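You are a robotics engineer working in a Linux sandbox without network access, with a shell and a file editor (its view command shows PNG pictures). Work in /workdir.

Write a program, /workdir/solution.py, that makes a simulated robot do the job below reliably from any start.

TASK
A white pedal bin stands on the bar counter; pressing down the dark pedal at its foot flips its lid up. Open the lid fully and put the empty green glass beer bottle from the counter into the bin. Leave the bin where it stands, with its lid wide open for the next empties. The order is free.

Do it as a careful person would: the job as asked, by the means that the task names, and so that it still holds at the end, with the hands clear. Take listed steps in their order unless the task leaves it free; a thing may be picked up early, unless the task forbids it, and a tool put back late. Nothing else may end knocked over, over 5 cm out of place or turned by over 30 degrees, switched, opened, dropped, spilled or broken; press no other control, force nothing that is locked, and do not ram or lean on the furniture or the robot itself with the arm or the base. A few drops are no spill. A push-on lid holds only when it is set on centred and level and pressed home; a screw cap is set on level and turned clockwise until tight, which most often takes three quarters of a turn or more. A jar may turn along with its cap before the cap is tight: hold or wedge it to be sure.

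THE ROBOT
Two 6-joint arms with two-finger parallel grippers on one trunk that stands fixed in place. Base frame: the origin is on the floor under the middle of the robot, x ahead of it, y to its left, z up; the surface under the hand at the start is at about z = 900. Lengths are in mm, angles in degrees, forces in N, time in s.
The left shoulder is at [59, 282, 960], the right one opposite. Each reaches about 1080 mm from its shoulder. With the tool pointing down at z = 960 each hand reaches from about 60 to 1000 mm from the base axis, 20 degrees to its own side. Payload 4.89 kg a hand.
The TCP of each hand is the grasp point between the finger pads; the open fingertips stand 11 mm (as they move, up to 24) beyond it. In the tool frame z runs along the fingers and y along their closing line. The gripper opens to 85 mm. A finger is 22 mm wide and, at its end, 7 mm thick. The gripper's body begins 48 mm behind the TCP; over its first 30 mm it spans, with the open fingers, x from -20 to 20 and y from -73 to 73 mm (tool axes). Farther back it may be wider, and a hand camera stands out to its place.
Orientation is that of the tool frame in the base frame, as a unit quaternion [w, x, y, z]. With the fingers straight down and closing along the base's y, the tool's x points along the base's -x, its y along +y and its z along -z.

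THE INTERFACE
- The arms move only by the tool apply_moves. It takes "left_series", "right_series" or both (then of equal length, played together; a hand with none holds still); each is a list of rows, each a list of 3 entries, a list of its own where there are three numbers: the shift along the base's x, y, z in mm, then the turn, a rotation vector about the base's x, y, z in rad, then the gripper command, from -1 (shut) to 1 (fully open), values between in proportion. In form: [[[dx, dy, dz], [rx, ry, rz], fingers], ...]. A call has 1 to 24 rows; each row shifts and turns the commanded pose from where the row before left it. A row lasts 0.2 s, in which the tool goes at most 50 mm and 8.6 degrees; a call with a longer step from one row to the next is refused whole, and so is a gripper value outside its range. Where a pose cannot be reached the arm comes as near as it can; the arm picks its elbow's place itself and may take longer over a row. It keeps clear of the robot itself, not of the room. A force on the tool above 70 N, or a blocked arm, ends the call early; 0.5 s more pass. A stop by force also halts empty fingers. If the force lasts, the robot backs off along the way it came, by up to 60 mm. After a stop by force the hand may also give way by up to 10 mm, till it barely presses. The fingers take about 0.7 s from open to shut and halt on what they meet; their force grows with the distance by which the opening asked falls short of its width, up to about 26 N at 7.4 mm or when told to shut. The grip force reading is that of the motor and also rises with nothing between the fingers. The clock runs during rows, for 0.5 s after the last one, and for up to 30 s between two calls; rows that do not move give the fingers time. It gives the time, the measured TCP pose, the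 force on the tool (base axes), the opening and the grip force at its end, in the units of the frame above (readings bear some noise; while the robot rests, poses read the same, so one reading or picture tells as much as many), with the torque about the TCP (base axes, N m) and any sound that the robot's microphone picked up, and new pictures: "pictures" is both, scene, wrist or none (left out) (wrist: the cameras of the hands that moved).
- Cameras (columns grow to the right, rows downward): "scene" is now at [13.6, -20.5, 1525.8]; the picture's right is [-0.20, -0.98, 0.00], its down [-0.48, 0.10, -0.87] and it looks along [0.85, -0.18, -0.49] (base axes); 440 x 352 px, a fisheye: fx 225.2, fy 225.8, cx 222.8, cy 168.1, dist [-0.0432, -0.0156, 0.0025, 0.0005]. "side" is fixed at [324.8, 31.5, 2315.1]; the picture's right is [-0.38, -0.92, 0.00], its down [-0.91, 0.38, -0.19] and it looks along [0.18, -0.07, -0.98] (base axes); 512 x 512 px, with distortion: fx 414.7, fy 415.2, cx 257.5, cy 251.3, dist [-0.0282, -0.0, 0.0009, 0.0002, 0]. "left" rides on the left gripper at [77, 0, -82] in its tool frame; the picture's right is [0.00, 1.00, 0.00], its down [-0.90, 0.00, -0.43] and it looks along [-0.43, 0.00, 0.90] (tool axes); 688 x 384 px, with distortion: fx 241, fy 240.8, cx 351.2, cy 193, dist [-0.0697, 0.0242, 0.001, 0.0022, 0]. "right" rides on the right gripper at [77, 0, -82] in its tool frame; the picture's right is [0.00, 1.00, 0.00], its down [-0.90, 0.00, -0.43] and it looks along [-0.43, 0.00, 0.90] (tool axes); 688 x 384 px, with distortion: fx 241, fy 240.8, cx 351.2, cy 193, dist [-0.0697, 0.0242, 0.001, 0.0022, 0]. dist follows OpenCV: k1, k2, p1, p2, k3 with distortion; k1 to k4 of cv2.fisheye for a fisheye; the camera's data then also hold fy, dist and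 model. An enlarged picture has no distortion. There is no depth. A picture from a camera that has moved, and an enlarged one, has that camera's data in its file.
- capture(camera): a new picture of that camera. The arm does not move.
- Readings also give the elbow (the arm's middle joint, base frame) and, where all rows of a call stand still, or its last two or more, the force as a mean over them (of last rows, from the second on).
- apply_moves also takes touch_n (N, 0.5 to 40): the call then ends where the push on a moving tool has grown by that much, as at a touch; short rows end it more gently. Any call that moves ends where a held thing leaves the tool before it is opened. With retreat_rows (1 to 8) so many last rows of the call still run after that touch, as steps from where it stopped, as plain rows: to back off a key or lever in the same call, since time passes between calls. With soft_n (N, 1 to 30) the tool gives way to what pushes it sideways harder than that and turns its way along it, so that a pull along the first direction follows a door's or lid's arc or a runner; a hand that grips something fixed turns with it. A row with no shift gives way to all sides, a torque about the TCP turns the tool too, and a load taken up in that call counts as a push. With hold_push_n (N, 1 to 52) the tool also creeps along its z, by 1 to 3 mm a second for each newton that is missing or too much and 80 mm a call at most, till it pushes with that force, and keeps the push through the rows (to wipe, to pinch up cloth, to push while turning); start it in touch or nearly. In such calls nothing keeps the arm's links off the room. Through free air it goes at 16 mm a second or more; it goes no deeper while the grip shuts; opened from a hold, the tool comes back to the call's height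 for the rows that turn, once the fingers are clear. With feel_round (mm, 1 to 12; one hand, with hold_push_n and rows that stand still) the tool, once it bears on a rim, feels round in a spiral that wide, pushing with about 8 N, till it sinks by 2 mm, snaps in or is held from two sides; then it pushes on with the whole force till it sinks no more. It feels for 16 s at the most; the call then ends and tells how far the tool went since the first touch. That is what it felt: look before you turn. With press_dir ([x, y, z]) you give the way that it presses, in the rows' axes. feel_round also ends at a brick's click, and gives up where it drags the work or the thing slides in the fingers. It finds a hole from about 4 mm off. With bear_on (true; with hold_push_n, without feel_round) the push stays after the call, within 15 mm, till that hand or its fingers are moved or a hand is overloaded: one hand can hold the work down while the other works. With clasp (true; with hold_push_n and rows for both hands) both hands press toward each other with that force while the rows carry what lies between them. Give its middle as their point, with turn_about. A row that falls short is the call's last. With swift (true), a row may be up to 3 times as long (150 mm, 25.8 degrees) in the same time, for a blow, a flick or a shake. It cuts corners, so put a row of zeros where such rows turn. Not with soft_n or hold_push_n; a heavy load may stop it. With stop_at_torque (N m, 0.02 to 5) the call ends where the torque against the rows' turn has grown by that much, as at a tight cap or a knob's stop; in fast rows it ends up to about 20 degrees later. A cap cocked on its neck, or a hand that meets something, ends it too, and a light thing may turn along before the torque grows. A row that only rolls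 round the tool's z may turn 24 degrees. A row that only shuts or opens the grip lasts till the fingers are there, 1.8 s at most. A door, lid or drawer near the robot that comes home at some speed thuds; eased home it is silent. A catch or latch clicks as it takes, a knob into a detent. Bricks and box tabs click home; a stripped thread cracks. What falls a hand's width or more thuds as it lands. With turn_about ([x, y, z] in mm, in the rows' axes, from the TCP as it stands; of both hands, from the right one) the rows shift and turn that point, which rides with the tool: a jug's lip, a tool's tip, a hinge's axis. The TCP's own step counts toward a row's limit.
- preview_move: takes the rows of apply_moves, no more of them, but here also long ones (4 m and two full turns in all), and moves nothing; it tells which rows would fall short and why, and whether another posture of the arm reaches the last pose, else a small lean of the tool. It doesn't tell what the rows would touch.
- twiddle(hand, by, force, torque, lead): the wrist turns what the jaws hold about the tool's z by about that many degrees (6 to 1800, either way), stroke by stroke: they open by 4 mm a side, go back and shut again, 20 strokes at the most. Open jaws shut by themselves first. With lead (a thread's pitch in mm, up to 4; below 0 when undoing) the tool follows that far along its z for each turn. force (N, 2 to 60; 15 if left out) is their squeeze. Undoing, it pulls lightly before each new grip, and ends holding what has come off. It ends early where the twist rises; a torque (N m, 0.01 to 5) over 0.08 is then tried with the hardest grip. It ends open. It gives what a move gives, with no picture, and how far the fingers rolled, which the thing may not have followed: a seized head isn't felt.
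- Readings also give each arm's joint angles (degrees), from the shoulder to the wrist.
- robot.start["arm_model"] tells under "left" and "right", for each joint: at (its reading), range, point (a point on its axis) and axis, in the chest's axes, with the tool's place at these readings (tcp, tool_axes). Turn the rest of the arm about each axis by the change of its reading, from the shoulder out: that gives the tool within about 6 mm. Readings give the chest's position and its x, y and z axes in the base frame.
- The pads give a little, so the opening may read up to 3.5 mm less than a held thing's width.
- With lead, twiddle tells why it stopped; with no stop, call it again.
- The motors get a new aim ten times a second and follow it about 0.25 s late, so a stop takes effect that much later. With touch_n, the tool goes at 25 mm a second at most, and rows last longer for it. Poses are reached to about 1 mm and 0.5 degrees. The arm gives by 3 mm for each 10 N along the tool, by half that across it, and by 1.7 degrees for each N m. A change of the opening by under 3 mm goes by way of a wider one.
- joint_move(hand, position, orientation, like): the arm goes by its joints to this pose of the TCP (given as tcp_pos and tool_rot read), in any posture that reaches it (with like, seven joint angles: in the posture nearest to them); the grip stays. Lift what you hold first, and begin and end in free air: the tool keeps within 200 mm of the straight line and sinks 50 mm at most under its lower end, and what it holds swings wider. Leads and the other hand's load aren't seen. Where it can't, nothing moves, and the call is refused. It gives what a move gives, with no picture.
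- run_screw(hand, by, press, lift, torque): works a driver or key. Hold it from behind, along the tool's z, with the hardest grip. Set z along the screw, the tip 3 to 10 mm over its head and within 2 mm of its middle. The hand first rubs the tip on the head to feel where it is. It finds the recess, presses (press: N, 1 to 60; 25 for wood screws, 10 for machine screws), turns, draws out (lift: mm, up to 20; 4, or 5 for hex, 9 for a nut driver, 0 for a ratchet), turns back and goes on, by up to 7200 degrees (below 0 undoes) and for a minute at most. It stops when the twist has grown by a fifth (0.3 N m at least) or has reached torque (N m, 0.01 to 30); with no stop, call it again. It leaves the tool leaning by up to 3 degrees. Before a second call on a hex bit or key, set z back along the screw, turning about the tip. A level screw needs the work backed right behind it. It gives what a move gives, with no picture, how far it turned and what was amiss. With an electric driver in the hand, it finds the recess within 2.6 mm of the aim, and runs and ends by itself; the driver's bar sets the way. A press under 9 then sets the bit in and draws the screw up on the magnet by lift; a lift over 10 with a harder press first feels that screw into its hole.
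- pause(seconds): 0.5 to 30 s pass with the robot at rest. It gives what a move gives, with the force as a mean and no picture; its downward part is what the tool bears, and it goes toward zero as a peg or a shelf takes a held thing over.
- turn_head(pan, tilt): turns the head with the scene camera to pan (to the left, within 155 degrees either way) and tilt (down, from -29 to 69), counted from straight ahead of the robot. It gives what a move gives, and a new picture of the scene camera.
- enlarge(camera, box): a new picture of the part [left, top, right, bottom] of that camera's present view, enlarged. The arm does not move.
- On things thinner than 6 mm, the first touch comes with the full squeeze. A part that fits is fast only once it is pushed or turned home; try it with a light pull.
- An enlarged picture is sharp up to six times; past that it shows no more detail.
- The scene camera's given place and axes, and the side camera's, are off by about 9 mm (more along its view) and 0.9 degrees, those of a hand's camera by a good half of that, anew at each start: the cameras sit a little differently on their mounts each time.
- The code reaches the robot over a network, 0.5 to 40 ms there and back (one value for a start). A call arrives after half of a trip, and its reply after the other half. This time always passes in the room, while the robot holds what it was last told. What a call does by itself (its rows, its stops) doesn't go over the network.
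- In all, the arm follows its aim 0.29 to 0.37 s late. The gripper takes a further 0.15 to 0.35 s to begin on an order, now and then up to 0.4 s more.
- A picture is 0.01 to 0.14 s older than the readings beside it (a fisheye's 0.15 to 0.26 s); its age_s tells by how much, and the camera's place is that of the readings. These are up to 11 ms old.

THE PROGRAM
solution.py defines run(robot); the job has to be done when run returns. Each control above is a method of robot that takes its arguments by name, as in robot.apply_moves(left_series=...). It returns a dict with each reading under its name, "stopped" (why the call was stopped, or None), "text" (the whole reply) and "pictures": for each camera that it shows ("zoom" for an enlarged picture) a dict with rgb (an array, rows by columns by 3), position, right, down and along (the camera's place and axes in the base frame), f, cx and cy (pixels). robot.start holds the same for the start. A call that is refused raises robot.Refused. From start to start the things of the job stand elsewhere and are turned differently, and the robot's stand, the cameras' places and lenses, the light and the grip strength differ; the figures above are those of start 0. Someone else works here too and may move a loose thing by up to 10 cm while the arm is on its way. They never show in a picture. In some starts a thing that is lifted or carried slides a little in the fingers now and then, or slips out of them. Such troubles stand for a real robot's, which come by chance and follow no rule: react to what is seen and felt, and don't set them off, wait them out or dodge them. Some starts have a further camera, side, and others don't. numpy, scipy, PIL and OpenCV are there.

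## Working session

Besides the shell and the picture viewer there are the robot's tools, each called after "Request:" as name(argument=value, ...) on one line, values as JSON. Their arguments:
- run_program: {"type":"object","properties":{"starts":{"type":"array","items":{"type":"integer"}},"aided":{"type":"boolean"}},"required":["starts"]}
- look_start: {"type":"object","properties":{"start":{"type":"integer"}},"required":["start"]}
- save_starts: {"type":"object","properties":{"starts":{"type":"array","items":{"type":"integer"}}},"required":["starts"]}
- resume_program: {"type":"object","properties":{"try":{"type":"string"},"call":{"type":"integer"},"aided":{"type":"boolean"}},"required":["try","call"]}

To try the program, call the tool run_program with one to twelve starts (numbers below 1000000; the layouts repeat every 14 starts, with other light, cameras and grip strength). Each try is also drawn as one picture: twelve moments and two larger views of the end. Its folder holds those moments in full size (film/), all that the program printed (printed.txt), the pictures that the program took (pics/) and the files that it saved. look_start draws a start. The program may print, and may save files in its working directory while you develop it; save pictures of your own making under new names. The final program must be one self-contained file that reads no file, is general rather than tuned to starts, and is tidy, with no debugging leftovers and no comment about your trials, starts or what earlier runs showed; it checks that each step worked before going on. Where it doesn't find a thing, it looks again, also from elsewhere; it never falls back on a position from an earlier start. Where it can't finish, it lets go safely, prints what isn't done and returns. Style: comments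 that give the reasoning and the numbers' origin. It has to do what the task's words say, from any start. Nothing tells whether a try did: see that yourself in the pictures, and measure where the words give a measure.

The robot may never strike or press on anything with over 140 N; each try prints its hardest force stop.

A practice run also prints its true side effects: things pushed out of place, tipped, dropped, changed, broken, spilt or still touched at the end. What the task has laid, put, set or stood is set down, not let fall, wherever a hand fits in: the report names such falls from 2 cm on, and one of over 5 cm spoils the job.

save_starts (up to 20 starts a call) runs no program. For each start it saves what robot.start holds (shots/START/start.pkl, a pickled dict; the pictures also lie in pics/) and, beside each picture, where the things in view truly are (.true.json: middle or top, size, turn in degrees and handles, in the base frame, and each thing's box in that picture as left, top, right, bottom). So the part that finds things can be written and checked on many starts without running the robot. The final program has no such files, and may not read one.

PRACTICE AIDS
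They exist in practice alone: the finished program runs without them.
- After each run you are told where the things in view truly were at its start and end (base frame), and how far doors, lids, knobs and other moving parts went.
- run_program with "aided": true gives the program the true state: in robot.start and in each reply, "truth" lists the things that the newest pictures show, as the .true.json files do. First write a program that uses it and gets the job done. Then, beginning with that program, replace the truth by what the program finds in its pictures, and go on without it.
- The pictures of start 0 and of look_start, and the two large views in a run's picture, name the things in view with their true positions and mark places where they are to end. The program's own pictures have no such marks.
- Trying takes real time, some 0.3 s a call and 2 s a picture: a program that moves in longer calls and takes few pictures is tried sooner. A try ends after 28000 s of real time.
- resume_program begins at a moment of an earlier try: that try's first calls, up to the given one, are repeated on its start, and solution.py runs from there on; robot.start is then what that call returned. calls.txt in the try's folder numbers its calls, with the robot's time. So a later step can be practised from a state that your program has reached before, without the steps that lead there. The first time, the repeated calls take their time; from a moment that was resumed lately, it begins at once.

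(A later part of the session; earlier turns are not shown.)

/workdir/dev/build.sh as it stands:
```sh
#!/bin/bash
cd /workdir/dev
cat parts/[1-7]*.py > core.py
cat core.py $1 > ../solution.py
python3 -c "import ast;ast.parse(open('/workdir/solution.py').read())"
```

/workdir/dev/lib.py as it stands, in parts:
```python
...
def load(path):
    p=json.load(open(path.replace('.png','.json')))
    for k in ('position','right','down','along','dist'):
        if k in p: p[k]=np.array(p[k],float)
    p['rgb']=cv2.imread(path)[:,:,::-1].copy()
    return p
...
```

Request:
run_program(starts=[29,31,33,39])

```text
start 29: the program ran to its end; ended at 1641 s after 485 calls; force stops 0; side effects: bar beer is still touched; picture: runs/025_start29/film.png
truly, at the start (base frame, mm): pedal bin lid middle [802.0, -163.0, 1263.0], turned to -0.0 degrees (shut 0.0, open 94.0); empty beer bottle middle [305.0, -31.0, 1014.0], turned -60.0 degrees; pedal bin middle [802.0, -164.0, 1072.0], turned -178.0 degrees; paper cup middle [560.0, 352.0, 933.0], turned -90.0 degrees; olive money case lid middle [616.0, 471.0, 979.0], turned to -0.0 degrees (shut 0.0, open 95.0); yellow token tin lid middle [455.0, 479.0, 969.0], turned to -0.0 degrees (shut 0.0, open 95.0); cream bowl middle [657.0, 276.0, 928.0], turned -90.0 degrees; order pad middle [430.0, 227.0, 904.0], turned -110.0 degrees; marker pen middle [567.0, 166.0, 909.0], turned 5.0 degrees; paper napkins middle [676.0, 100.0, 966.0], turned -70.0 degrees; yellow token tin middle [456.0, 479.0, 930.0], turned -86.0 degrees; olive money case middle [617.0, 471.0, 935.0], turned -86.0 degrees; bar lamp switch middle [690.0, -421.0, 919.0], turned to 10.0 degrees (shut -10.0, open 10.0); sticky notes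 middle [522.0, 64.0, 905.0], turned -80.0 degrees; napkin holder middle [676.0, 100.0, 947.0], turned -70.0 degrees; cash box lid middle [421.0, 637.0, 1005.0], turned to -0.0 degrees (shut 0.0, open 100.0)
truly, at the end (base frame, mm): pedal bin lid middle [819.0, -286.0, 1374.0], turned to 94.0 degrees (shut 0.0, open 94.0); empty beer bottle middle [111.0, -49.0, 825.0], turned -80.0 degrees; pedal bin middle [814.0, -139.0, 1072.0], turned -178.0 degrees
truly, parts that move: pedal bin lid turns from 0 (shut) to 94 (open) degrees: -0 at the start, -0 to 94 on the way, 94 at the end; olive money case lid turns from 0 (shut) to 95 (open) degrees: -0 at the start, -0 to -0 on the way, -0 at the end; yellow token tin lid turns from 0 (shut) to 95 (open) degrees: -0 at the start, -0 to -0 on the way, -0 at the end; bar lamp switch turns from -10 (shut) to 10 (open) degrees: 10 at the start, 10 to 10 on the way, 10 at the end; cash box lid turns from 0 (shut) to 100 (open) degrees: -0 at the start, -0 to -0 on the way, -0 at the end; pedal turns from 0 (shut) to 6 (open) degrees: -0 at the start, -0 to 6.5 on the way, -0 at the end; black coin case lid turns from 0 (shut) to 95 (open) degrees: -0 at the start, -0 to -0 on the way, -0 at the end; cash box key turns from 0 (shut) to 90 (open) degrees: -0 at the start, -0 to -0 on the way, -0 at the end
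 [ 400.  250. 1020.] [ 1. -1. -1.] 400 t 1299.0
    find_bottle 11 [879.8 -69.  900. ] 0.11
look_at [ 780. -330. 1020.] [ 1.  1. -1.] 400 t 1319.4
    find_bottle 12 [879.5 -68.9 900. ] 0.11
look_at [ 816. -140. 1128.] [-0. -0. -1.] 280 t 1331.5
    find_bottle 1 [822.1 -89.  924. ] 0.14
Setback: the bottle is not in sight.
recover t 1347.1
survey 45 t 1348.6
    find_bin 5 [ 816.1 -141.   900. ] 0.83
    find_facing 5 92.06783445893979 0.39
    find_napkins 5 (array([678. ,  99.5, 900. ]), np.float64(-69.60979321255184)) 0.47
    find_lid 5 93.8429538637719 0.48
    find_bottle 5 [457.5 235.2 900. ] 0.17
look_at [ 458.  235. 1020.] [ 1. -1. -1.] 400 t 1378.7
    find_bottle 6 [230.7 180.8 900. ] 0.12
look_at [ 231.  181. 1020.] [ 1.  1. -1.] 400 t 1401.3
    find_bottle 7 [457.6 238.2 900. ] 0.15
look_at [ 320. -100. 1020.] [-1.  1. -1.] 400 t 1411.7
    find_bottle 8 [457.6 237.3 900. ] 0.14
look_at [ 550. -400. 1020.] [-1. -1. -1.] 400 t 1421.2
    find_bottle 9 [457.6 237.3 900. ] 0.13
look_at [ 400.  250. 1020.] [ 1. -1. -1.] 400 t 1444.7
    find_bottle 10 [695.2  55.4 900. ] 0.12
look_at [ 780. -330. 1020.] [ 1.  1. -1.] 400 t 1465.9
    find_bottle 11 [695.3  55.4 900. ] 0.11
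look_at [ 816. -141. 1128.] [-0. -0. -1.] 280 t 1477.8
    find_bottle 1 [822.8 -90.1 924. ] 0.12
Setback: the bottle is not in sight.
recover t 1493.1
survey 45 t 1494.6
    find_bin 5 [ 815.9 -141.   900. ] 0.82
    find_facing 5 92.19267500827794 0.45
    find_napkins 5 (array([676.3,  99.9, 900. ]), np.float64(-70.05987655282189)) 0.52
    find_lid 5 93.52205388265469 0.6
    find_bottle 5 [ 724.4 -396.   900. ] 0.14
look_at [ 724. -396. 1020.] [ 1. -1. -1.] 400 t 1526.2
    find_bottle 6 [ 724.5 -395.3  900. ] 0.13
look_at [ 724. -395. 1020.] [ 1.  1. -1.] 400 t 1550.0
    find_bottle 7 [ 726.7 -396.2  900. ] 0.13
look_at [ 320. -100. 1020.] [-1.  1. -1.] 400 t 1559.2
    find_bottle 8 [ 726.7 -396.2  900. ] 0.12
look_at [ 550. -400. 1020.] [-1. -1. -1.] 400 t 1568.2
    find_bottle 9 [ 724.4 -395.1  900. ] 0.12
look_at [ 400.  250. 1020.] [ 1. -1. -1.] 400 t 1591.9
    find_bottle 10 [ 727.8 -395.6  900. ] 0.12
look_at [ 780. -330. 1020.] [ 1.  1. -1.] 400 t 1612.9
    find_bottle 11 [ 727.9 -396.3  900. ] 0.12
look_at [ 816. -141. 1128.] [-0. -0. -1.] 280 t 1625.1
    find_bottle 1 [806.  -94.8 924. ] 0.12
Setback: the bottle is not in sight.
recover t 1640.6
Not done: the bottle is not in the bin.
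The bin stays 28 mm from where it stood, to leave its lid room.
cpu 473

start 31: the program ran to its end; ended at 548 s after 185 calls; force stops 0; side effects: none; picture: runs/025_start31/film.png
truly, at the start (base frame, mm): pedal bin lid middle [582.0, -82.0, 1263.0], turned to -0.0 degrees (shut 0.0, open 94.0); empty beer bottle middle [388.0, 43.0, 1014.0], turned -100.0 degrees; pedal bin middle [583.0, -82.0, 1072.0], turned -97.0 degrees; paper cup middle [557.0, 402.0, 933.0], turned -90.0 degrees; marker pen middle [564.0, 216.0, 909.0], turned 5.0 degrees; paper napkins middle [673.0, 150.0, 966.0], turned -70.0 degrees; order pad middle [427.0, 277.0, 904.0], turned -110.0 degrees; cream bowl middle [654.0, 326.0, 928.0], turned -90.0 degrees; bar lamp switch middle [640.0, -371.0, 919.0], turned to 10.0 degrees (shut -10.0, open 10.0); olive money case lid middle [613.0, 521.0, 979.0], turned to -0.0 degrees (shut 0.0, open 95.0); yellow token tin lid middle [452.0, 529.0, 969.0], turned to -0.0 degrees (shut 0.0, open 95.0); sticky notes middle [519.0, 114.0, 905.0], turned -80.0 degrees; pedal middle [434.0, -65.0, 939.0], turned to -0.0 degrees (shut 0.0, open 6.0); napkin holder middle [673.0, 150.0, 947.0], turned -70.0 degrees; yellow token tin middle [453.0, 529.0, 930.0], turned -86.0 degrees; olive money case middle [614.0, 521.0, 935.0], turned -86.0 degrees
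truly, at the end (base frame, mm): pedal bin lid middle [730.0, -95.0, 1374.0], turned to 94.0 degrees (shut 0.0, open 94.0); empty beer bottle middle [590.0, -64.0, 1038.0], turned -70.0 degrees; pedal bin middle [583.0, -81.0, 1072.0], turned -96.0 degrees
truly, parts that move: pedal bin lid turns from 0 (shut) to 94 (open) degrees: -0 at the start, -0 to 94 on the way, 94 at the end; bar lamp switch turns from -10 (shut) to 10 (open) degrees: 10 at the start, 10 to 10 on the way, 10 at the end; olive money case lid turns from 0 (shut) to 95 (open) degrees: -0 at the start, -0 to -0 on the way, -0 at the end; yellow token tin lid turns from 0 (shut) to 95 (open) degrees: -0 at the start, -0 to -0 on the way, -0 at the end; pedal turns from 0 (shut) to 6 (open) degrees: -0 at the start, -0 to 6.5 on the way, -0 at the end
rray([672.4, 148. , 900. ]), np.float64(-69.77684507137153)) 0.57
    find_lid 6 0.0 0.59
    find_bottle 6 [388.4  40.5 900. ] 0.46
push_bin [-4. 18.  0.] t 36.8
    find_bin 2 [583.4 -83.6 900. ] 0.67
    find_bottle 2 [386.8  40.  900. ] 0.5
survey 0 t 84.5
    find_bin 6 [580.9 -68.5 900. ] 0.79
    find_facing 6 174.06699463186266 0.46
    find_napkins 6 (array([672.5, 148.6, 900. ]), np.float64(-70.0697065670959)) 0.56
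    find_lid 6 0.0 0.59
    find_bottle 6 [388.1  40.8 900. ] 0.48
open_lid t 120.5
    find_bin 2 [580.7 -68.3 900. ] 0.62
    find_bottle 2 [386.7  41.3 900. ] 0.56
press_pedal right [413. -54. 972.] t 151.7
  heard click 161.3
  -> None 0.0 [ -0.   1. -34.]
    find_lid 1 68.47814604312298 0.66
ease_lid_over left t 185.2
survey 0 t 244.5
    find_bin 6 [580.7 -68.3 900. ] 0.81
    find_facing 6 174.28075895968414 0.45
    find_napkins 6 (array([672.3, 148.6, 900. ]), np.float64(-69.57596600667698)) 0.57
    find_lid 6 93.80443265884762 0.64
    find_bottle 6 [388.3  40.1 900. ] 0.48
take_bottle right t 280.4
    find_bottle 1 [389.8  42.2 900. ] 0.65
    find_bottle 1 [390.   42.5 900. ] 0.68
      w 26.9 [ 388.   39. 1227.] 
  -> True 26.9 
    find_bin 1 [580.4 -69.9 900. ] 0.75
      w 26.9 [ 388.   34. 1411.] 
      w 26.9 [ 582.  -48. 1215.] 
      w 26.9 [ 588.  -52. 1166.] 
set_down right [ 588.  -52. 1126.] 48.0 t 342.5
      w 26.9 [ 588.  -52. 1166.] -2.08
      w 26.9 [ 588.  -52. 1140.] 
      w 26.9 [ 588.  -51. 1128.] 
      w 26.9 [ 588.  -51. 1128.] -2.2
      w 26.9 [ 588.  -51. 1128.] 
      w 26.9 [ 588.  -51. 1128.] -0.17
    find_bottle 1 [590.  -45.8 924. ] 0.51
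survey 0 t 369.7
    find_bin 6 [580.7 -68.4 900. ] 0.82
    find_facing 6 174.25393122406 0.53
    find_napkins 6 (array([672.4, 148.8, 900. ]), np.float64(-69.9049709610535)) 0.55
    find_lid 6 93.81854221698273 0.64
push_bin [  3. -17.   0.] t 405.7
    find_bin 2 [580.4 -68.1 900. ] 0.7
survey 0 t 440.9
    find_bin 6 [582.6 -78.7 900. ] 0.84
    find_facing 6 174.6396503377822 0.52
    find_napkins 6 (array([672.3, 148.9, 900. ]), np.float64(-69.89225322202014)) 0.55
    find_lid 6 93.78765329985418 0.65
push_bin [ 1. -7.  0.] t 476.8
    find_bin 2 [581.9 -78.6 900. ] 0.74
survey 0 t 512.2
    find_bin 6 [584.4 -83.8 900. ] 0.84
    find_facing 6 174.69178513841513 0.5
    find_napkins 6 (array([672.4, 148.3, 900. ]), np.float64(-69.84619338306098)) 0.58
    find_lid 6 93.67205287039766 0.62
The bottle is in the bin, and the lid is open.
cpu 127

start 33: the program ran to its end; ended at 473 s after 164 calls; force stops 0; side effects: none; picture: runs/025_start33/film.png
truly, at the start (base frame, mm): pedal bin lid middle [702.0, -82.0, 1263.0], turned to -0.0 degrees (shut 0.0, open 94.0); empty beer bottle middle [424.0, -122.0, 1014.0], turned 151.0 degrees; pedal bin middle [701.0, -82.0, 1072.0], turned 93.0 degrees; paper cup middle [571.0, 402.0, 933.0], turned -90.0 degrees; order pad middle [441.0, 277.0, 904.0], turned -110.0 degrees; marker pen middle [578.0, 216.0, 909.0], turned 5.0 degrees; cream bowl middle [668.0, 326.0, 928.0], turned -90.0 degrees; paper napkins middle [696.0, 155.0, 966.0], turned -70.0 degrees; yellow token tin lid middle [466.0, 529.0, 969.0], turned to -0.0 degrees (shut 0.0, open 95.0); olive money case lid middle [627.0, 521.0, 979.0], turned to -0.0 degrees (shut 0.0, open 95.0); sticky notes middle [533.0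, 114.0, 905.0], turned -80.0 degrees; bar lamp switch middle [690.0, -371.0, 919.0], turned to 10.0 degrees (shut -10.0, open 10.0); napkin holder middle [696.0, 155.0, 947.0], turned -70.0 degrees; yellow token tin middle [467.0, 529.0, 930.0], turned -86.0 degrees; olive money case middle [628.0, 521.0, 935.0], turned -86.0 degrees
truly, at the end (base frame, mm): pedal bin lid middle [554.0, -86.0, 1374.0], turned to 94.0 degrees (shut 0.0, open 94.0); empty beer bottle middle [690.0, -129.0, 1038.0], turned 135.0 degrees; pedal bin middle [701.0, -80.0, 1072.0], turned 92.0 degrees
truly, parts that move: pedal bin lid turns from 0 (shut) to 94 (open) degrees: -0 at the start, -0 to 94 on the way, 94 at the end; yellow token tin lid turns from 0 (shut) to 95 (open) degrees: -0 at the start, -0 to -0 on the way, -0 at the end; olive money case lid turns from 0 (shut) to 95 (open) degrees: -0 at the start, -0 to -0 on the way, -0 at the end; bar lamp switch turns from -10 (shut) to 10 (open) degrees: 10 at the start, 10 to 10 on the way, 10 at the end; pedal turns from 0 (shut) to 6 (open) degrees: -0 at the start, -0 to 6.5 on the way, -0 at the end
 ] 0.69
    find_bin 6 [701.4 -82.5 900. ] 0.84
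    find_facing 6 3.33694883845652 0.4
    find_lamp 6 (array([ 686.3, -230.5,  900. ]), np.float64(104.01200694769999)) 0.45
    find_napkins 6 (array([694.6, 155. , 900. ]), np.float64(-70.2152316977588)) 0.6
    find_lid 6 0.0 0.85
    find_bottle 6 [ 424.1 -122.3  900. ] 0.61
push_bin [ 0. 24.  0.] t 36.3
    find_bin 2 [700.6 -82.6 900. ] 0.77
    find_bottle 2 [ 422.8 -120.4  900. ] 0.52
survey 0 t 85.7
    find_bin 6 [702.9 -60.5 900. ] 0.8
    find_facing 6 2.3169726789484653 0.42
    find_napkins 6 (array([694.7, 155.1, 900. ]), np.float64(-70.08251898405301)) 0.58
    find_lid 6 0.0 0.83
    find_bottle 6 [ 424.3 -122.1  900. ] 0.61
open_lid t 120.9
    find_bin 2 [701.7 -63.  900. ] 0.63
    find_bottle 2 [ 423.5 -124.1  900. ] 0.56
press_pedal left [861. -25. 968.] t 146.4
  heard click 155.9
  -> None 0.0 [ -0.   1. -31.]
    find_lid 1 48.43150848854055 0.33
    find_lid 3 70.99352367328217 0.29
ease_lid_over right t 195.9
survey 0 t 239.4
    find_bin 6 [703.4 -61.3 900. ] 0.78
    find_facing 6 2.7684634112183453 0.31
    find_napkins 6 (array([695. , 155.5, 900. ]), np.float64(-70.09399956255292)) 0.56
    find_lid 6 93.80696908302838 0.41
    find_bottle 6 [ 424.4 -122.5  900. ] 0.61
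take_bottle left t 274.8
    find_bottle 1 [ 423.2 -122.8  900. ] 0.79
    find_bottle 1 [ 423.3 -122.   900. ] 0.59
      w 26.9 [ 423. -124. 1227.] 
  -> True 26.9 
    find_bin 1 [705.4 -61.2 900. ] 0.71
      w 26.9 [ 423. -124. 1270.] 
      w 26.9 [ 575.  102. 1529.] 
      w 26.9 [ 702.  -94. 1212.] 
      w 26.9 [ 691. -114. 1167.] 
set_down left [ 692. -113. 1126.] 48.0 t 339.1
      w 26.9 [ 691. -114. 1167.] -1.89
      w 26.9 [ 690. -113. 1141.] 
      w 26.9 [ 692. -114. 1128.] 
      w 26.9 [ 692. -114. 1128.] -1.64
      w 26.9 [ 692. -114. 1128.] 
      w 26.9 [ 692. -114. 1128.] -0.36
    find_bottle 1 [ 692.5 -106.6  924. ] 0.54
survey 0 t 367.0
    find_bin 6 [702.8 -60.9 900. ] 0.77
    find_facing 6 2.8468470673822273 0.34
    find_napkins 6 (array([695. , 154.7, 900. ]), np.float64(-70.19350471937584)) 0.6
    find_lid 6 93.71565135461269 0.39
push_bin [ -0. -22.   0.] t 402.3
    find_bin 2 [701.8 -61.6 900. ] 0.56
survey 0 t 437.2
    find_bin 6 [701.9 -80.4 900. ] 0.82
    find_facing 6 2.3875182443668446 0.34
    find_napkins 6 (array([695. , 155.1, 900. ]), np.float64(-69.91243322701521)) 0.59
    find_lid 6 93.88230444022923 0.38
The bottle is in the bin, and the lid is open.
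cpu 105

start 39: the program ran to its end; ended at 420 s after 134 calls; force stops 0; side effects: none; picture: runs/025_start39/film.png
truly, at the start (base frame, mm): pedal bin lid middle [545.0, -105.0, 1263.0], turned to -0.0 degrees (shut 0.0, open 94.0); empty beer bottle middle [570.0, -326.0, 1014.0], turned 102.0 degrees; pedal bin middle [545.0, -106.0, 1072.0], turned -166.0 degrees; paper cup middle [578.0, 402.0, 933.0], turned -90.0 degrees; order pad middle [448.0, 277.0, 904.0], turned -110.0 degrees; marker pen middle [584.0, 216.0, 909.0], turned 5.0 degrees; paper napkins middle [694.0, 150.0, 966.0], turned -70.0 degrees; cream bowl middle [674.0, 326.0, 928.0], turned -90.0 degrees; yellow token tin lid middle [473.0, 529.0, 969.0], turned to -0.0 degrees (shut 0.0, open 95.0); sticky notes middle [540.0, 114.0, 905.0], turned -80.0 degrees; olive money case lid middle [634.0, 521.0, 979.0], turned to -0.0 degrees (shut 0.0, open 95.0); pedal middle [508.0, 39.0, 939.0], turned to -0.0 degrees (shut 0.0, open 6.0); napkin holder middle [694.0, 150.0, 947.0], turned -70.0 degrees; yellow token tin middle [474.0, 529.0, 930.0], turned -86.0 degrees; olive money case middle [635.0, 521.0, 935.0], turned -86.0 degrees; bar lamp switch middle [690.0, -371.0, 919.0], turned to 10.0 degrees (shut -10.0, open 10.0)
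truly, at the end (base frame, mm): pedal bin lid middle [572.0, -239.0, 1374.0], turned to 94.0 degrees (shut 0.0, open 94.0); empty beer bottle middle [517.0, -134.0, 1038.0], turned -104.0 degrees; pedal bin middle [531.0, -97.0, 1072.0], turned -164.0 degrees
truly, parts that move: pedal bin lid turns from 0 (shut) to 94 (open) degrees: -0 at the start, -0 to 94 on the way, 94 at the end; yellow token tin lid turns from 0 (shut) to 95 (open) degrees: -0 at the start, -0 to -0 on the way, -0 at the end; olive money case lid turns from 0 (shut) to 95 (open) degrees: -0 at the start, -0 to -0 on the way, -0 at the end; pedal turns from 0 (shut) to 6 (open) degrees: -0 at the start, -0 to 5.2 on the way, -0 at the end; bar lamp switch turns from -10 (shut) to 10 (open) degrees: 10 at the start, 10 to 10 on the way, 10 at the end
survey 0 t 4.6
    find_bin 6 [ 543.2 -103.4  900. ] 0.69
    find_bin 6 [ 545.2 -105.2  900. ] 0.85
    find_facing 6 104.16652387668826 0.4
    find_lamp 6 (array([ 685.8, -230.6,  900. ]), np.float64(104.15934248756598)) 0.55
    find_napkins 6 (array([694.4, 151.4, 900. ]), np.float64(-69.97168498586674)) 0.49
    find_lid 6 0.0 0.65
    find_bottle 6 [ 568.5 -325.   900. ] 0.58
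push_bin [-12.  12.   0.] t 36.4
    find_bin 2 [ 544.8 -104.5  900. ] 0.68
    find_bottle 2 [ 480.3 -247.   900. ] 0.18
survey 0 t 85.2
    find_bin 6 [534.5 -94.4 900. ] 0.84
    find_facing 6 103.76841043435479 0.41
    find_napkins 6 (array([694.2, 151.5, 900. ]), np.float64(-69.89576189088157)) 0.49
    find_lid 6 0.0 0.67
    find_bottle 6 [ 569.1 -325.2  900. ] 0.58
open_lid t 120.7
    find_bin 2 [533.5 -94.4 900. ] 0.71
    find_bottle 2 [ 567.5 -325.7  900. ] 0.67
press_pedal left [494.  69. 972.] t 147.9
  heard click 157.6
  -> None 0.0 [ -0.  -1. -27.]
    find_lid 1 77.22880156545911 0.26
    find_lid 3 53.9092534839502 0.46
ease_lid_over right t 188.1
survey 0 t 245.6
    find_bin 6 [534.1 -94.5 900. ] 0.84
    find_facing 6 103.56521909515455 0.37
    find_napkins 6 (array([694.2, 151.7, 900. ]), np.float64(-70.2724419048266)) 0.47
    find_lid 6 94.0126064158682 0.45
    find_bottle 6 [ 568.3 -324.9  900. ] 0.59
take_bottle right t 281.7
    find_bottle 1 [ 568.9 -324.   900. ] 0.75
    find_bottle 1 [ 569.2 -325.1  900. ] 0.57
      w 26.9 [ 569. -323. 1226.] 
  -> True 26.9 
    find_bin 1 [534.3 -96.3 900. ] 0.83
      w 26.9 [ 555. -337. 1258.] 
      w 26.9 [ 434. -395. 1381.] 
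      w 26.9 [ 362. -275. 1495.] 
      w 26.9 [ 523. -126. 1215.] 
      w 26.9 [ 515. -136. 1165.] 
set_down right [ 517. -138. 1126.] 48.0 t 358.5
      w 26.9 [ 515. -136. 1165.] -2.19
      w 26.9 [ 517. -138. 1142.] 
      w 26.9 [ 516. -137. 1124.] 
      w 26.9 [ 516. -137. 1124.] 0.11
    find_bottle 1 [ 513.5 -130.9  924. ] 0.62
survey 0 t 383.9
    find_bin 6 [532.  -96.8 900. ] 0.85
    find_facing 6 105.49062796532743 0.42
    find_napkins 6 (array([694.2, 151.5, 900. ]), np.float64(-70.24555533640289)) 0.48
    find_lid 6 94.0406948901726 0.44
The bottle is in the bin, and the lid is open.
The bin stays 16 mm from where it stood, to leave its lid room.
cpu 98
```

```bash
cd /workdir; grep -v "^    find" runs/025_start29/printed.txt | head -90
```

```text
survey 0 t 4.4
push_bin [16.  4.  0.] t 35.4
survey 0 t 82.8
open_lid t 117.3
press_pedal left [813.   6. 973.] t 140.2
  heard click 149.6
  -> None 0.2 [  1.  -1. -33.]
ease_lid_over right t 191.5
survey 0 t 244.2
push_bin [-4. 24.  0.] t 278.8
survey 0 t 340.9
take_bottle right t 375.4
      w 24.4 [ 306.  -32. 1225.] 
  -> False 24.4 
stand_again right t 420.2
      w 24.4 [ 306.  -30. 1141.] 
set_down right [ 306.  -30. 1101.] 85 t 424.5
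      w 24.4 [ 306.  -30. 1141.] -2.07
      w 24.4 [ 306.  -30. 1140.] 
      w 24.4 [ 306.  -30. 1140.] -1.57
      w 24.4 [ 306.  -30. 1140.] 
      w 24.4 [ 306.  -30. 1140.] -1.66
      w 24.4 [ 306.  -30. 1140.] 
      w 24.4 [ 306.  -30. 1140.] 2.93
Setback: the bottle has caught on something.
recover t 434.4
      w 24.4 [ 306.  -31. 1206.] 
      w 26.3 [ 306.  -30. 1110.] 
      w 26.5 [ 333.    6. 1174.] 
      w 26.5 [ 377.  -61. 1248.] 
stand_again right t 454.9
      w 26.5 [ 332.  -42. 1257.] 
      w 26.5 [ 306.  -31. 1225.] 
      w 26.5 [ 306.  -31. 1141.] 
set_down right [ 306.  -30. 1101.] 85 t 463.5
      w 26.5 [ 306.  -31. 1141.] -2.16
      w 26.5 [ 306.  -30. 1116.] 
      w 26.5 [ 306.  -31. 1107.] 
      w 26.5 [ 306.  -31. 1107.] -1.6
      w 26.5 [ 306.  -31. 1107.] 
      w 26.5 [ 306.  -31. 1107.] -0.03
survey 15 t 485.3
take_bottle right t 519.8
      w 27.3 [ 305.  -35. 1227.] 
  -> True 27.3 
      w 27.3 [ 336.  -34. 1261.] 
      w 27.3 [ 594. -128. 1500.] 
      w 27.3 [ 692. -147. 1416.] 
      w 26.8 [ 760. -158. 1297.] 
      w 26.6 [ 773. -178. 1171.] 
set_down right [ 775. -182. 1126.] 48.0 t 593.4
      w 26.6 [ 773. -178. 1171.] -2.21
      w 26.6 [ 771. -174. 1160.] 
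Setback: the right hand did not get through (stopped in row 11 (right hand): the arm was blocked (forearm on something outside); the commanded pose is now the measured one).
recover t 597.4
      w 26.6 [ 781. -179. 1203.] 
stand_again right t 600.4
      w 26.6 [ 760. -157. 1298.] 
      w 26.6 [ 686. -152. 1434.] 
      w 26.6 [ 570. -124. 1504.] 
      w 26.6 [ 340.  -41. 1268.] 
      w 26.6 [ 307.  -34. 1227.] 
      w 26.6 [ 306.  -36. 1142.] 
set_down right [ 306.  -35. 1102.] 85 t 634.0
      w 26.6 [ 306.  -36. 1142.] -2.2
      w 26.2 [ 306.  -35. 1117.] 
      w 26.2 [ 306.  -35. 1118.] 
      w 26.2 [ 306.  -35. 1117.] -2.04
      w 26.2 [ 306.  -35. 1117.] 
      w 26.2 [ 306.  -35. 1117.] 2.8
survey 30 t 655.4
take_bottle right t 689.8
      w 27.1 [ 302.  -37. 1227.] 
  -> False 27.1 
stand_again right t 734.7
      w 27.1 [ 300.  -37. 1142.] 
set_down right [ 301.  -37. 1102.] 85 t 738.9
      w 27.1 [ 300.  -37. 1142.] -2.15
      w 27.1 [ 302.  -37. 1117.] 
      w 27.1 [ 300.  -37. 1104.] 
      w 27.1 [ 300.  -37. 1104.] -1.07
      w 27.1 [ 300.  -37. 1104.] 
      w 27.1 [ 300.  -37. 1104.] -0.9
      w 27.1 [ 300.  -37. 1104.] 
      w 27.1 [ 300.  -37. 1104.] 2.67
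take_bottle right t 761.0
      w 27.4 [ 296.  -30. 1227.] 
  -> True 27.4 
      w 27.1 [ 324.  -33. 1260.] 
      w 27.1 [ 566. -121. 1493.] 
```

View /workdir/runs/025_start29/film.png

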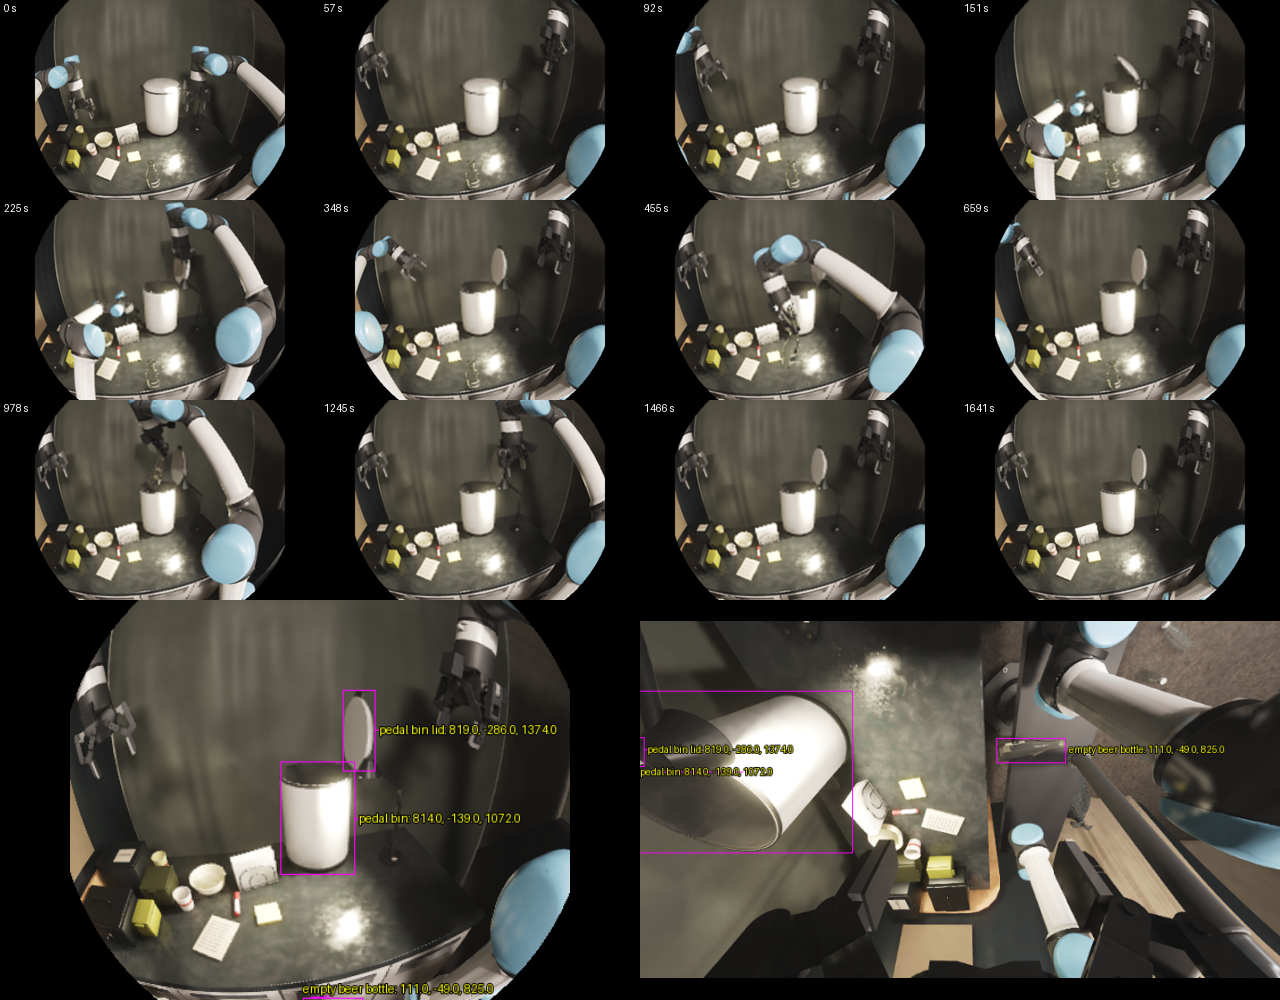

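```bash
cd /workdir; grep -v "^    find" runs/025_start29/printed.txt | sed -n 91,150p; sed -n 1,5p runs/025_start29/calls.txt; ls runs/025_start29 runs/025_start29/film; ls runs/025_start29/pics | wc -l
```

```text
      w 27.1 [ 681. -152. 1439.] 
      w 27.1 [ 758. -156. 1310.] 
      w 27.1 [ 787. -173. 1172.] 
set_down right [ 790. -178. 1126.] 48.0 t 803.1
      w 27.1 [ 787. -174. 1172.] -2.21
      w 27.1 [ 786. -170. 1162.] 
Setback: the right hand did not get through (stopped in row 10 (right hand): the arm was blocked (forearm on something outside); the commanded pose is now the measured one).
recover t 806.9
      w 27.1 [ 790. -176. 1204.] 
stand_again right t 809.8
      w 27.1 [ 748. -155. 1334.] 
      w 27.1 [ 673. -154. 1455.] 
      w 27.1 [ 564. -121. 1494.] 
      w 27.1 [ 329.  -39. 1264.] 
      w 27.1 [ 296.  -28. 1228.] 
      w 27.1 [ 298.  -29. 1142.] 
set_down right [ 297.  -30. 1102.] 85 t 842.7
      w 27.1 [ 298.  -29. 1142.] -2.5
      w 27.1 [ 298.  -30. 1117.] 
      w 27.1 [ 297.  -29. 1108.] 
      w 27.1 [ 297.  -29. 1107.] -1.27
      w 27.1 [ 297.  -29. 1107.] 
      w 27.1 [ 297.  -29. 1107.] -0.02
survey 45 t 864.3
take_bottle right t 893.1
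      w 24.6 [ 284.  -33. 1227.] 
  -> False 24.6 
stand_again right t 937.7
      w 24.6 [ 284.  -33. 1142.] 
set_down right [ 284.  -33. 1102.] 85 t 942.0
      w 24.6 [ 284.  -33. 1142.] -2.02
      w 24.6 [ 284.  -33. 1136.] 
      w 24.6 [ 284.  -33. 1136.] -1.72
      w 24.6 [ 284.  -32. 1136.] 
      w 24.6 [ 284.  -32. 1136.] 0.08
take_bottle right t 956.4
      w 27.2 [ 284.  -32. 1227.] 
  -> True 27.2 
      w 27.2 [ 307.  -37. 1263.] 
      w 27.2 [ 568. -123. 1499.] 
      w 26.5 [ 685. -153. 1447.] 
      w 26.5 [ 762. -153. 1312.] 
      w 26.5 [ 794. -171. 1171.] 
set_down right [ 796. -175. 1126.] 48.0 t 999.2
      w 26.5 [ 794. -171. 1171.] -2.26
      w 26.5 [ 793. -168. 1162.] 
Setback: the right hand did not get through (stopped in row 9 (right hand): the arm was blocked (forearm on something outside); the commanded pose is now the measured one).
recover t 1002.9
      w 26.0 [ 799. -175. 1203.] 
stand_again right t 1005.6
      w 24.7 [ 766. -154. 1297.] 
      w 24.7 [ 690. -151. 1428.] 
      w 24.5 [ 571. -129. 1503.] 
      w 24.5 [ 318.  -39. 1264.] 
      w 24.5 [ 284.  -32. 1228.] 
      w 24.5 [ 284.  -33. 1141.] 
set_down right [ 284.  -33. 1102.] 85 t 1039.6
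      w 24.5 [ 284.  -33. 1141.] -2.15
      w 24.5 [ 285.  -33. 1136.] 
      w 24.5 [ 285.  -33. 1136.] -1.26
1 2.2 s apply_moves
2 4.4 s apply_moves
3 8.0 s apply_moves
4 11.4 s apply_moves
5 11.4 s capture
runs/025_start29:
calls.txt
film
film.png
log.pkl
pics
printed.txt
solution.py

runs/025_start29/film:
00_0s.png
01_57s.png
02_92s.png
03_151s.png
04_225s.png
05_348s.png
06_455s.png
07_659s.png
08_978s.png
09_1245s.png
10_1466s.png
11_1641s.png
228
```

```bash
cd /workdir; awk '{print}' runs/025_start29/calls.txt | sed -n 118,215p | cut -c1-200
```

```text
118 357.3 s apply_moves
119 357.3 s capture
120 360.9 s apply_moves
121 364.5 s apply_moves
122 364.5 s capture
123 368.8 s apply_moves
124 373.0 s apply_moves
125 373.0 s capture
126 375.4 s apply_moves
127 375.4 s capture
128 408.8 s apply_moves
129 408.8 s capture
130 413.1 s apply_moves
131 413.2 s capture
132 416.1 s apply_moves
133 420.2 s apply_moves
134 424.5 s apply_moves
135 426.0 s pause
136 427.1 s apply_moves
137 428.6 s pause
138 430.0 s apply_moves
139 431.5 s pause
140 432.9 s apply_moves
141 434.4 s pause
142 439.5 s apply_moves
143 444.5 s apply_moves
144 449.7 s apply_moves
145 454.9 s apply_moves
146 456.6 s apply_moves
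147 459.3 s apply_moves
148 463.5 s apply_moves
149 465.0 s pause
150 468.6 s apply_moves
151 470.8 s apply_moves
152 472.3 s pause
153 473.7 s apply_moves
154 475.2 s pause
155 477.6 s apply_moves
156 481.7 s apply_moves
157 485.3 s apply_moves
158 488.9 s apply_moves
159 492.4 s apply_moves
160 492.4 s capture
161 494.5 s apply_moves
162 494.5 s capture
163 498.1 s apply_moves
164 501.7 s apply_moves
165 501.7 s capture
166 505.4 s apply_moves
167 508.9 s apply_moves
168 508.9 s capture
169 513.2 s apply_moves
170 517.4 s apply_moves
171 517.4 s capture
172 519.8 s apply_moves
173 519.8 s capture
174 553.2 s apply_moves
175 553.2 s capture
176 557.6 s apply_moves
177 557.6 s capture
178 560.3 s apply_moves
179 564.5 s apply_moves
180 564.5 s capture
181 569.7 s apply_moves
182 574.2 s apply_moves
183 580.6 s apply_moves
184 586.9 s apply_moves
185 593.4 s apply_moves
186 594.9 s pause
187 597.4 s apply_moves
188 600.4 s apply_moves
189 608.8 s apply_moves
190 615.8 s apply_moves
191 622.7 s apply_moves
192 626.7 s apply_moves
193 629.8 s apply_moves
194 634.0 s apply_moves
195 635.5 s pause
196 639.0 s apply_moves
197 640.2 s apply_moves
198 641.7 s pause
199 643.0 s apply_moves
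200 644.5 s pause
201 647.8 s apply_moves
202 652.0 s apply_moves
203 655.4 s apply_moves
204 659.2 s apply_moves
205 662.9 s apply_moves
206 662.9 s capture
207 665.1 s apply_moves
208 665.1 s capture
209 668.7 s apply_moves
210 672.3 s apply_moves
211 672.3 s capture
212 676.0 s apply_moves
213 679.5 s apply_moves
214 679.5 s capture
215 683.6 s apply_moves
```

```bash
cd /workdir; grep -v "^    find" runs/025_start29/printed.txt | sed -n 150,175p; cat runs/025_start29/printed.txt | sed -n 1,75p | grep find; cat dev/v2.py; cat dev/pd.py dev/pl.py | head -60
```

```text
      w 24.5 [ 285.  -33. 1136.] -1.26
      w 24.5 [ 285.  -32. 1136.] 
      w 24.5 [ 285.  -32. 1136.] 2.96
survey 45 t 1058.0
take_bottle right t 1085.0
      w 27.4 [ 275.  -29. 1227.] 
  -> True 27.4 
      w 26.9 [ 300.  -31. 1262.] 
      w 26.4 [ 563. -119. 1493.] 
      w 25.7 [ 677. -154. 1450.] 
      w 25.1 [ 758. -156. 1316.] 
      w 25.1 [ 785. -172. 1172.] 
set_down right [ 789. -178. 1126.] 48.0 t 1160.2
      w 25.1 [ 785. -172. 1172.] -2.12
      w 25.1 [ 785. -170. 1164.] 
Setback: the right hand did not get through (stopped in row 8 (right hand): the arm was blocked (forearm on something outside); the commanded pose is now the measured one).
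recover t 1163.7
      w 24.5 [ 793. -177. 1203.] 
stand_again right t 1166.5
      w 24.5 [ 756. -155. 1309.] 
      w 24.5 [ 687. -148. 1425.] 
      w 24.5 [ 585. -126. 1500.] 
      w 23.5 [ 310.  -32. 1263.] 
      w 23.5 [ 275.  -28. 1228.] 
      w 23.5 [ 275.  -28. 1142.] 
set_down right [ 275.  -28. 1102.] 85 t 1197.6
    find_bin 6 [ 807.6 -164.9  900. ] 0.68
    find_bin 6 [ 803.7 -165.6  900. ] 0.83
    find_facing 6 92.25492606952159 0.38
    find_lamp 6 (array([ 686.7, -281.4,  900. ]), np.float64(104.2288844794982)) 0.49
    find_napkins 6 (array([676.8,  99.5, 900. ]), np.float64(-69.77958661353381)) 0.49
    find_lid 6 0.0 0.84
    find_bottle 6 [307.5 -30.7 900. ] 0.5
    find_bin 2 [ 802.6 -164.3  900. ] 0.75
    find_bottle 2 [304.8 -32.1 900. ] 0.19
    find_bin 6 [ 819.5 -161.9  900. ] 0.81
    find_facing 6 92.68416531441008 0.41
    find_napkins 6 (array([676.9,  99.5, 900. ]), np.float64(-69.77905981589711)) 0.47
    find_lid 6 0.0 0.82
    find_bottle 6 [307.5 -30.3 900. ] 0.51
    find_bin 2 [ 818.9 -162.2  900. ] 0.64
    find_bottle 2 [307.2 -30.5 900. ] 0.59
    find_lid 1 66.80331604922819 0.07
    find_lid 3 67.5481780131588 0.4
    find_bin 6 [ 819.7 -162.   900. ] 0.83
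    find_facing 6 92.28283329982432 0.38
    find_napkins 6 (array([676.9,  99.1, 900. ]), np.float64(-69.77194064304985)) 0.48
    find_lid 6 94.23653218134741 0.52
    find_bottle 6 [306.9 -30.3 900. ] 0.49
    find_bin 2 [ 818.8 -160.   900. ] 0.72
    find_bottle 2 [300.1 -25.  900. ] 0.39
    find_bin 6 [ 815.6 -140.6  900. ] 0.85
    find_facing 6 91.99746464387559 0.47
    find_napkins 6 (array([676.9,  99.1, 900. ]), np.float64(-69.71566428527542)) 0.47
    find_lid 6 94.07353878082633 0.56
    find_bottle 6 [307.5 -30.5 900. ] 0.49
    find_bottle 1 [305.5 -31.  900. ] 0.73
    find_bottle 1 [307.7 -29.7 900. ] 0.54
    find_bin 6 [ 815.7 -140.4  900. ] 0.83
from pl import *
import sys
es=entries(sys.argv[1])
sel=[int(a) for a in sys.argv[2:]] or range(len(es))
ims=[bright(load(es[k]['file'])['rgb'],0.75) for k in sel]
mosaic(ims,2,688,384,'m.png',[f"{k} {es[k]['why']}" for k in sel])
from core import *
import json, glob, pickle, os, time
from lib import load, bright, mosaic
from pl import entries, draw, crop
np.set_printoptions(suppress=True, linewidth=160, precision=1)
def data(): return pickle.load(open('/workdir/dev/data.pkl','rb'))
def vw(d,k,cal='turn'):
    e=d['es'][k]; v=View(load(e['file']),e['hand']); v.e=e
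    return v.aim(d['err'][e['hand']],d.get(cal,{}).get(e['hand'],np.zeros(3)))
def surveys(d):
    es=d['es']; return [list(range(k,k+6)) for k in range(len(es)-5) if all(e['why']=='look_from/survey' for e in es[k:k+6]) and es[k]['hand']=='left' and es[k+2]['hand']=='left'and es[k+3]['hand']=='right']
def troom(e):
    th=e['truth']; room=Room(); b=th['pedal bin']; room.bin=np.r_[b['centre'][:2],900.]; room.facing=b['yaw']-90.
    room.lid=(th['pedal bin lid']['now'],)
    if 'bar lamp switch' in th: room.lamp=np.r_[th['bar lamp switch']['centre'][:2],900.]+[-4,140,0],104.
    room.bottle=np.array(th['empty beer bottle']['centre'])-114*UP
    return room
def wrap(a,m=360): return (a+m/2)%m-m/2
from core import *
import json, lib, glob, pickle, os
from lib import load, bright, mosaic
np.set_printoptions(suppress=True, linewidth=160, precision=1)
def entries(run):
    run=glob.glob(f'/workdir/runs/{run}*')[0] if not run.startswith('/') else run
    log=pickle.load(open(run+'/log.pkl','rb'))
    fs=[f for f in sorted(glob.glob(run+'/pics/*.png')) if ('left' in f or 'right' in f) and not os.path.basename(f).startswith('000')]
    it=iter(fs)
    for e in log:
        for f in it:
            if e['hand'] in f.split('/')[-1] and np.linalg.norm(json.load(open(f[:-3]+'json'))['position']-e['pose'][0]-e['pose'][1]@CAMERA_AT)<4: e['file']=f; break
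    return log
def draw(v,pts,im=None,col=(0,0,255),k=2):
    if im is None: im=cv2.resize(bright(v.rgb,0.7),None,fx=k,fy=k,interpolation=cv2.INTER_CUBIC)
    for z in v.pixel(pts).ravel():
        if np.isfinite(z): cv2.circle(im,(int((z.real+.5)*k*16-8),int((z.imag+.5)*k*16-8)),20,col,-1,cv2.LINE_AA,4)
    return im
def crop(v,im,pts,m=25,k=2):
    z=v.pixel(pts).ravel(); z=z[np.isfinite(z)]
    if not len(z): return im
    return im[max(int((z.imag.min()-m)*k),0):int((z.imag.max()+m)*k),max(int((z.real.min()-m)*k),0):int((z.real.max()+m)*k)]
def _views(run):
    es=entries(run); err={}
    for hand in HANDS:
        err[hand]=mount_error([load(e['file']) for e in es if e['hand']==hand and e['width']>84][:4])[0]
    for e in es: e['v']=View(load(e['file']),err[e['hand']])
    return es
```

```bash
cd /workdir; grep -v "^    find" runs/025_start29/printed.txt | sed -n 174,192p; cat > dev/b1.py <<'EOF'
from pl import *
import sys
run='/workdir/runs/025_start29'
log=pickle.load(open(run+'/log.pkl','rb'))
for k,e in enumerate(log):
    if e['why'].startswith(('confirm','bin_bottle')): print(k,e['t'],e['why'],e['hand'],e['pose'][0],e['room']['bin'],e['room']['facing'],e['room']['lid'])
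EOF
cd dev; python3 b1.py; ls ../runs/025_start29/pics | sed -n 1,8p; cat ../runs/025_start29/pics/$(ls ../runs/025_start29/pics | grep json | sed -n 10p)
```

```text
      w 23.5 [ 275.  -28. 1142.] 
set_down right [ 275.  -28. 1102.] 85 t 1197.6
      w 23.5 [ 275.  -28. 1142.] -2.04
      w 23.5 [ 276.  -28. 1128.] 
      w 23.5 [ 276.  -28. 1128.] -1.43
      w 23.5 [ 276.  -28. 1128.] 
      w 23.5 [ 276.  -28. 1128.] 2.91
survey 45 t 1216.7
look_at [ 567.  358. 1020.] [ 1. -1. -1.] 400 t 1253.3
look_at [ 567.  358. 1020.] [ 1.  1. -1.] 400 t 1267.7
look_at [ 320. -100. 1020.] [-1.  1. -1.] 400 t 1276.4
look_at [ 550. -400. 1020.] [-1. -1. -1.] 400 t 1286.0
look_at [ 400.  250. 1020.] [ 1. -1. -1.] 400 t 1299.0
look_at [ 780. -330. 1020.] [ 1.  1. -1.] 400 t 1319.4
look_at [ 816. -140. 1128.] [-0. -0. -1.] 280 t 1331.5
Setback: the bottle is not in sight.
recover t 1347.1
survey 45 t 1348.6
look_at [ 458.  235. 1020.] [ 1. -1. -1.] 400 t 1378.7
34 408.8 confirm_bottle/take_bottle right [ 327.6   13.7 1171.9] [ 815.6 -140.6  900. ] 91.99746464387559 (np.float64(94.07353878082633),)
35 413.1 confirm_bottle/take_bottle right [ 306.   -30.6 1100.6] [ 815.6 -140.6  900. ] 91.99746464387559 (np.float64(94.07353878082633),)
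42 553.2 confirm_bottle/take_bottle right [ 322.6   11.2 1171.9] [ 815.7 -140.4  900. ] 91.94048283480087 (np.float64(94.06418329937904),)
43 557.6 confirm_bottle/take_bottle right [ 306.2  -34.9 1101.7] [ 815.7 -140.4  900. ] 91.94048283480087 (np.float64(94.06418329937904),)
44 564.5 bin_bottle/next_step left [ 410.3  309.6 1455.5] [ 815.7 -140.4  900. ] 91.94048283480087 (np.float64(94.06418329937904),)
51 723.2 confirm_bottle/take_bottle right [ 333.8    4.7 1171.9] [ 815.6 -140.5  900. ] 92.03457099128823 (np.float64(93.86461674184385),)
52 727.6 confirm_bottle/take_bottle right [ 301.4  -37.  1102. ] [ 815.6 -140.5  900. ] 92.03457099128823 (np.float64(93.86461674184385),)
53 761.0 confirm_bottle/take_bottle right [ 329.     2.1 1171.4] [ 815.6 -140.5  900. ] 92.03457099128823 (np.float64(93.86461674184385),)
54 765.2 confirm_bottle/take_bottle right [ 296.7  -29.8 1102.1] [ 815.6 -140.5  900. ] 92.03457099128823 (np.float64(93.86461674184385),)
55 772.4 bin_bottle/next_step left [ 410.6  310.3 1454.9] [ 815.6 -140.5  900. ] 92.03457099128823 (np.float64(93.86461674184385),)
60 926.5 confirm_bottle/take_bottle right [ 315.8    6.8 1171.3] [ 816.  -140.1  900. ] 91.85451557624451 (np.float64(93.81051245835269),)
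61 930.8 confirm_bottle/take_bottle right [ 284.1  -33.2 1101.7] [ 816.  -140.1  900. ] 91.85451557624451 (np.float64(93.81051245835269),)
62 957.8 confirm_bottle/take_bottle right [ 312.7    6.1 1171.8] [ 816.  -140.1  900. ] 91.85451557624451 (np.float64(93.81051245835269),)
63 962.1 confirm_bottle/take_bottle right [ 284.4  -33.1 1101.7] [ 816.  -140.1  900. ] 91.85451557624451 (np.float64(93.81051245835269),)
64 969.0 bin_bottle/next_step left [ 410.1  310.1 1454.8] [ 816.  -140.1  900. ] 91.85451557624451 (np.float64(93.81051245835269),)
70 1118.4 confirm_bottle/take_bottle right [ 303.8   17.  1171.6] [ 815.6 -141.1  900. ] 92.12472988567882 (np.float64(94.41789803992884),)
71 1122.8 confirm_bottle/take_bottle right [ 275.4  -27.7 1102.3] [ 815.6 -141.1  900. ] 92.12472988567882 (np.float64(94.41789803992884),)
72 1129.7 bin_bottle/next_step left [ 409.9  310.9 1454.6] [ 815.6 -141.1  900. ] 92.12472988567882 (np.float64(94.41789803992884),)
000_left.json
000_left.png
000_right.json
000_right.png
000_scene.json
000_scene.png
000_side.json
000_side.png
{"position": [323.3, -387.0, 1542.7], "right": [-0.9998, 0.0221, -0.0004], "down": [0.017, 0.7852, 0.6191], "along": [0.014, 0.6189, -0.7853], "f": 241.0, "cx": 351.2, "cy": 193.0, "fy": 240.8, "dist": [-0.0697, 0.0242, 0.001, 0.0022, 0], "model": "radial", "age_s": 0.034}
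```

```bash
cd /workdir/dev; cat > exp6.py <<'EOF'

def run(robot):
    import pickle
    s = robot.start
    print({k: v for k, v in s.items() if k not in ('pictures', 'text', 'arm_model', 'truth')})
    pickle.dump({k: v for k, v in s.items() if k != 'pictures'}, open('s.pkl', 'wb'))
    r = robot.capture(camera='scene')
    robot.enlarge(camera='scene', box=[170, 0, 370, 170])
    robot.capture(camera='right')
    robot.capture(camera='left')
    try:
        robot.capture(camera='side'); robot.enlarge(camera='side', box=[230, 60, 400, 230])
    except Exception as e: print(e)
EOF
./build.sh exp6.py
```

```text
(no output)
```

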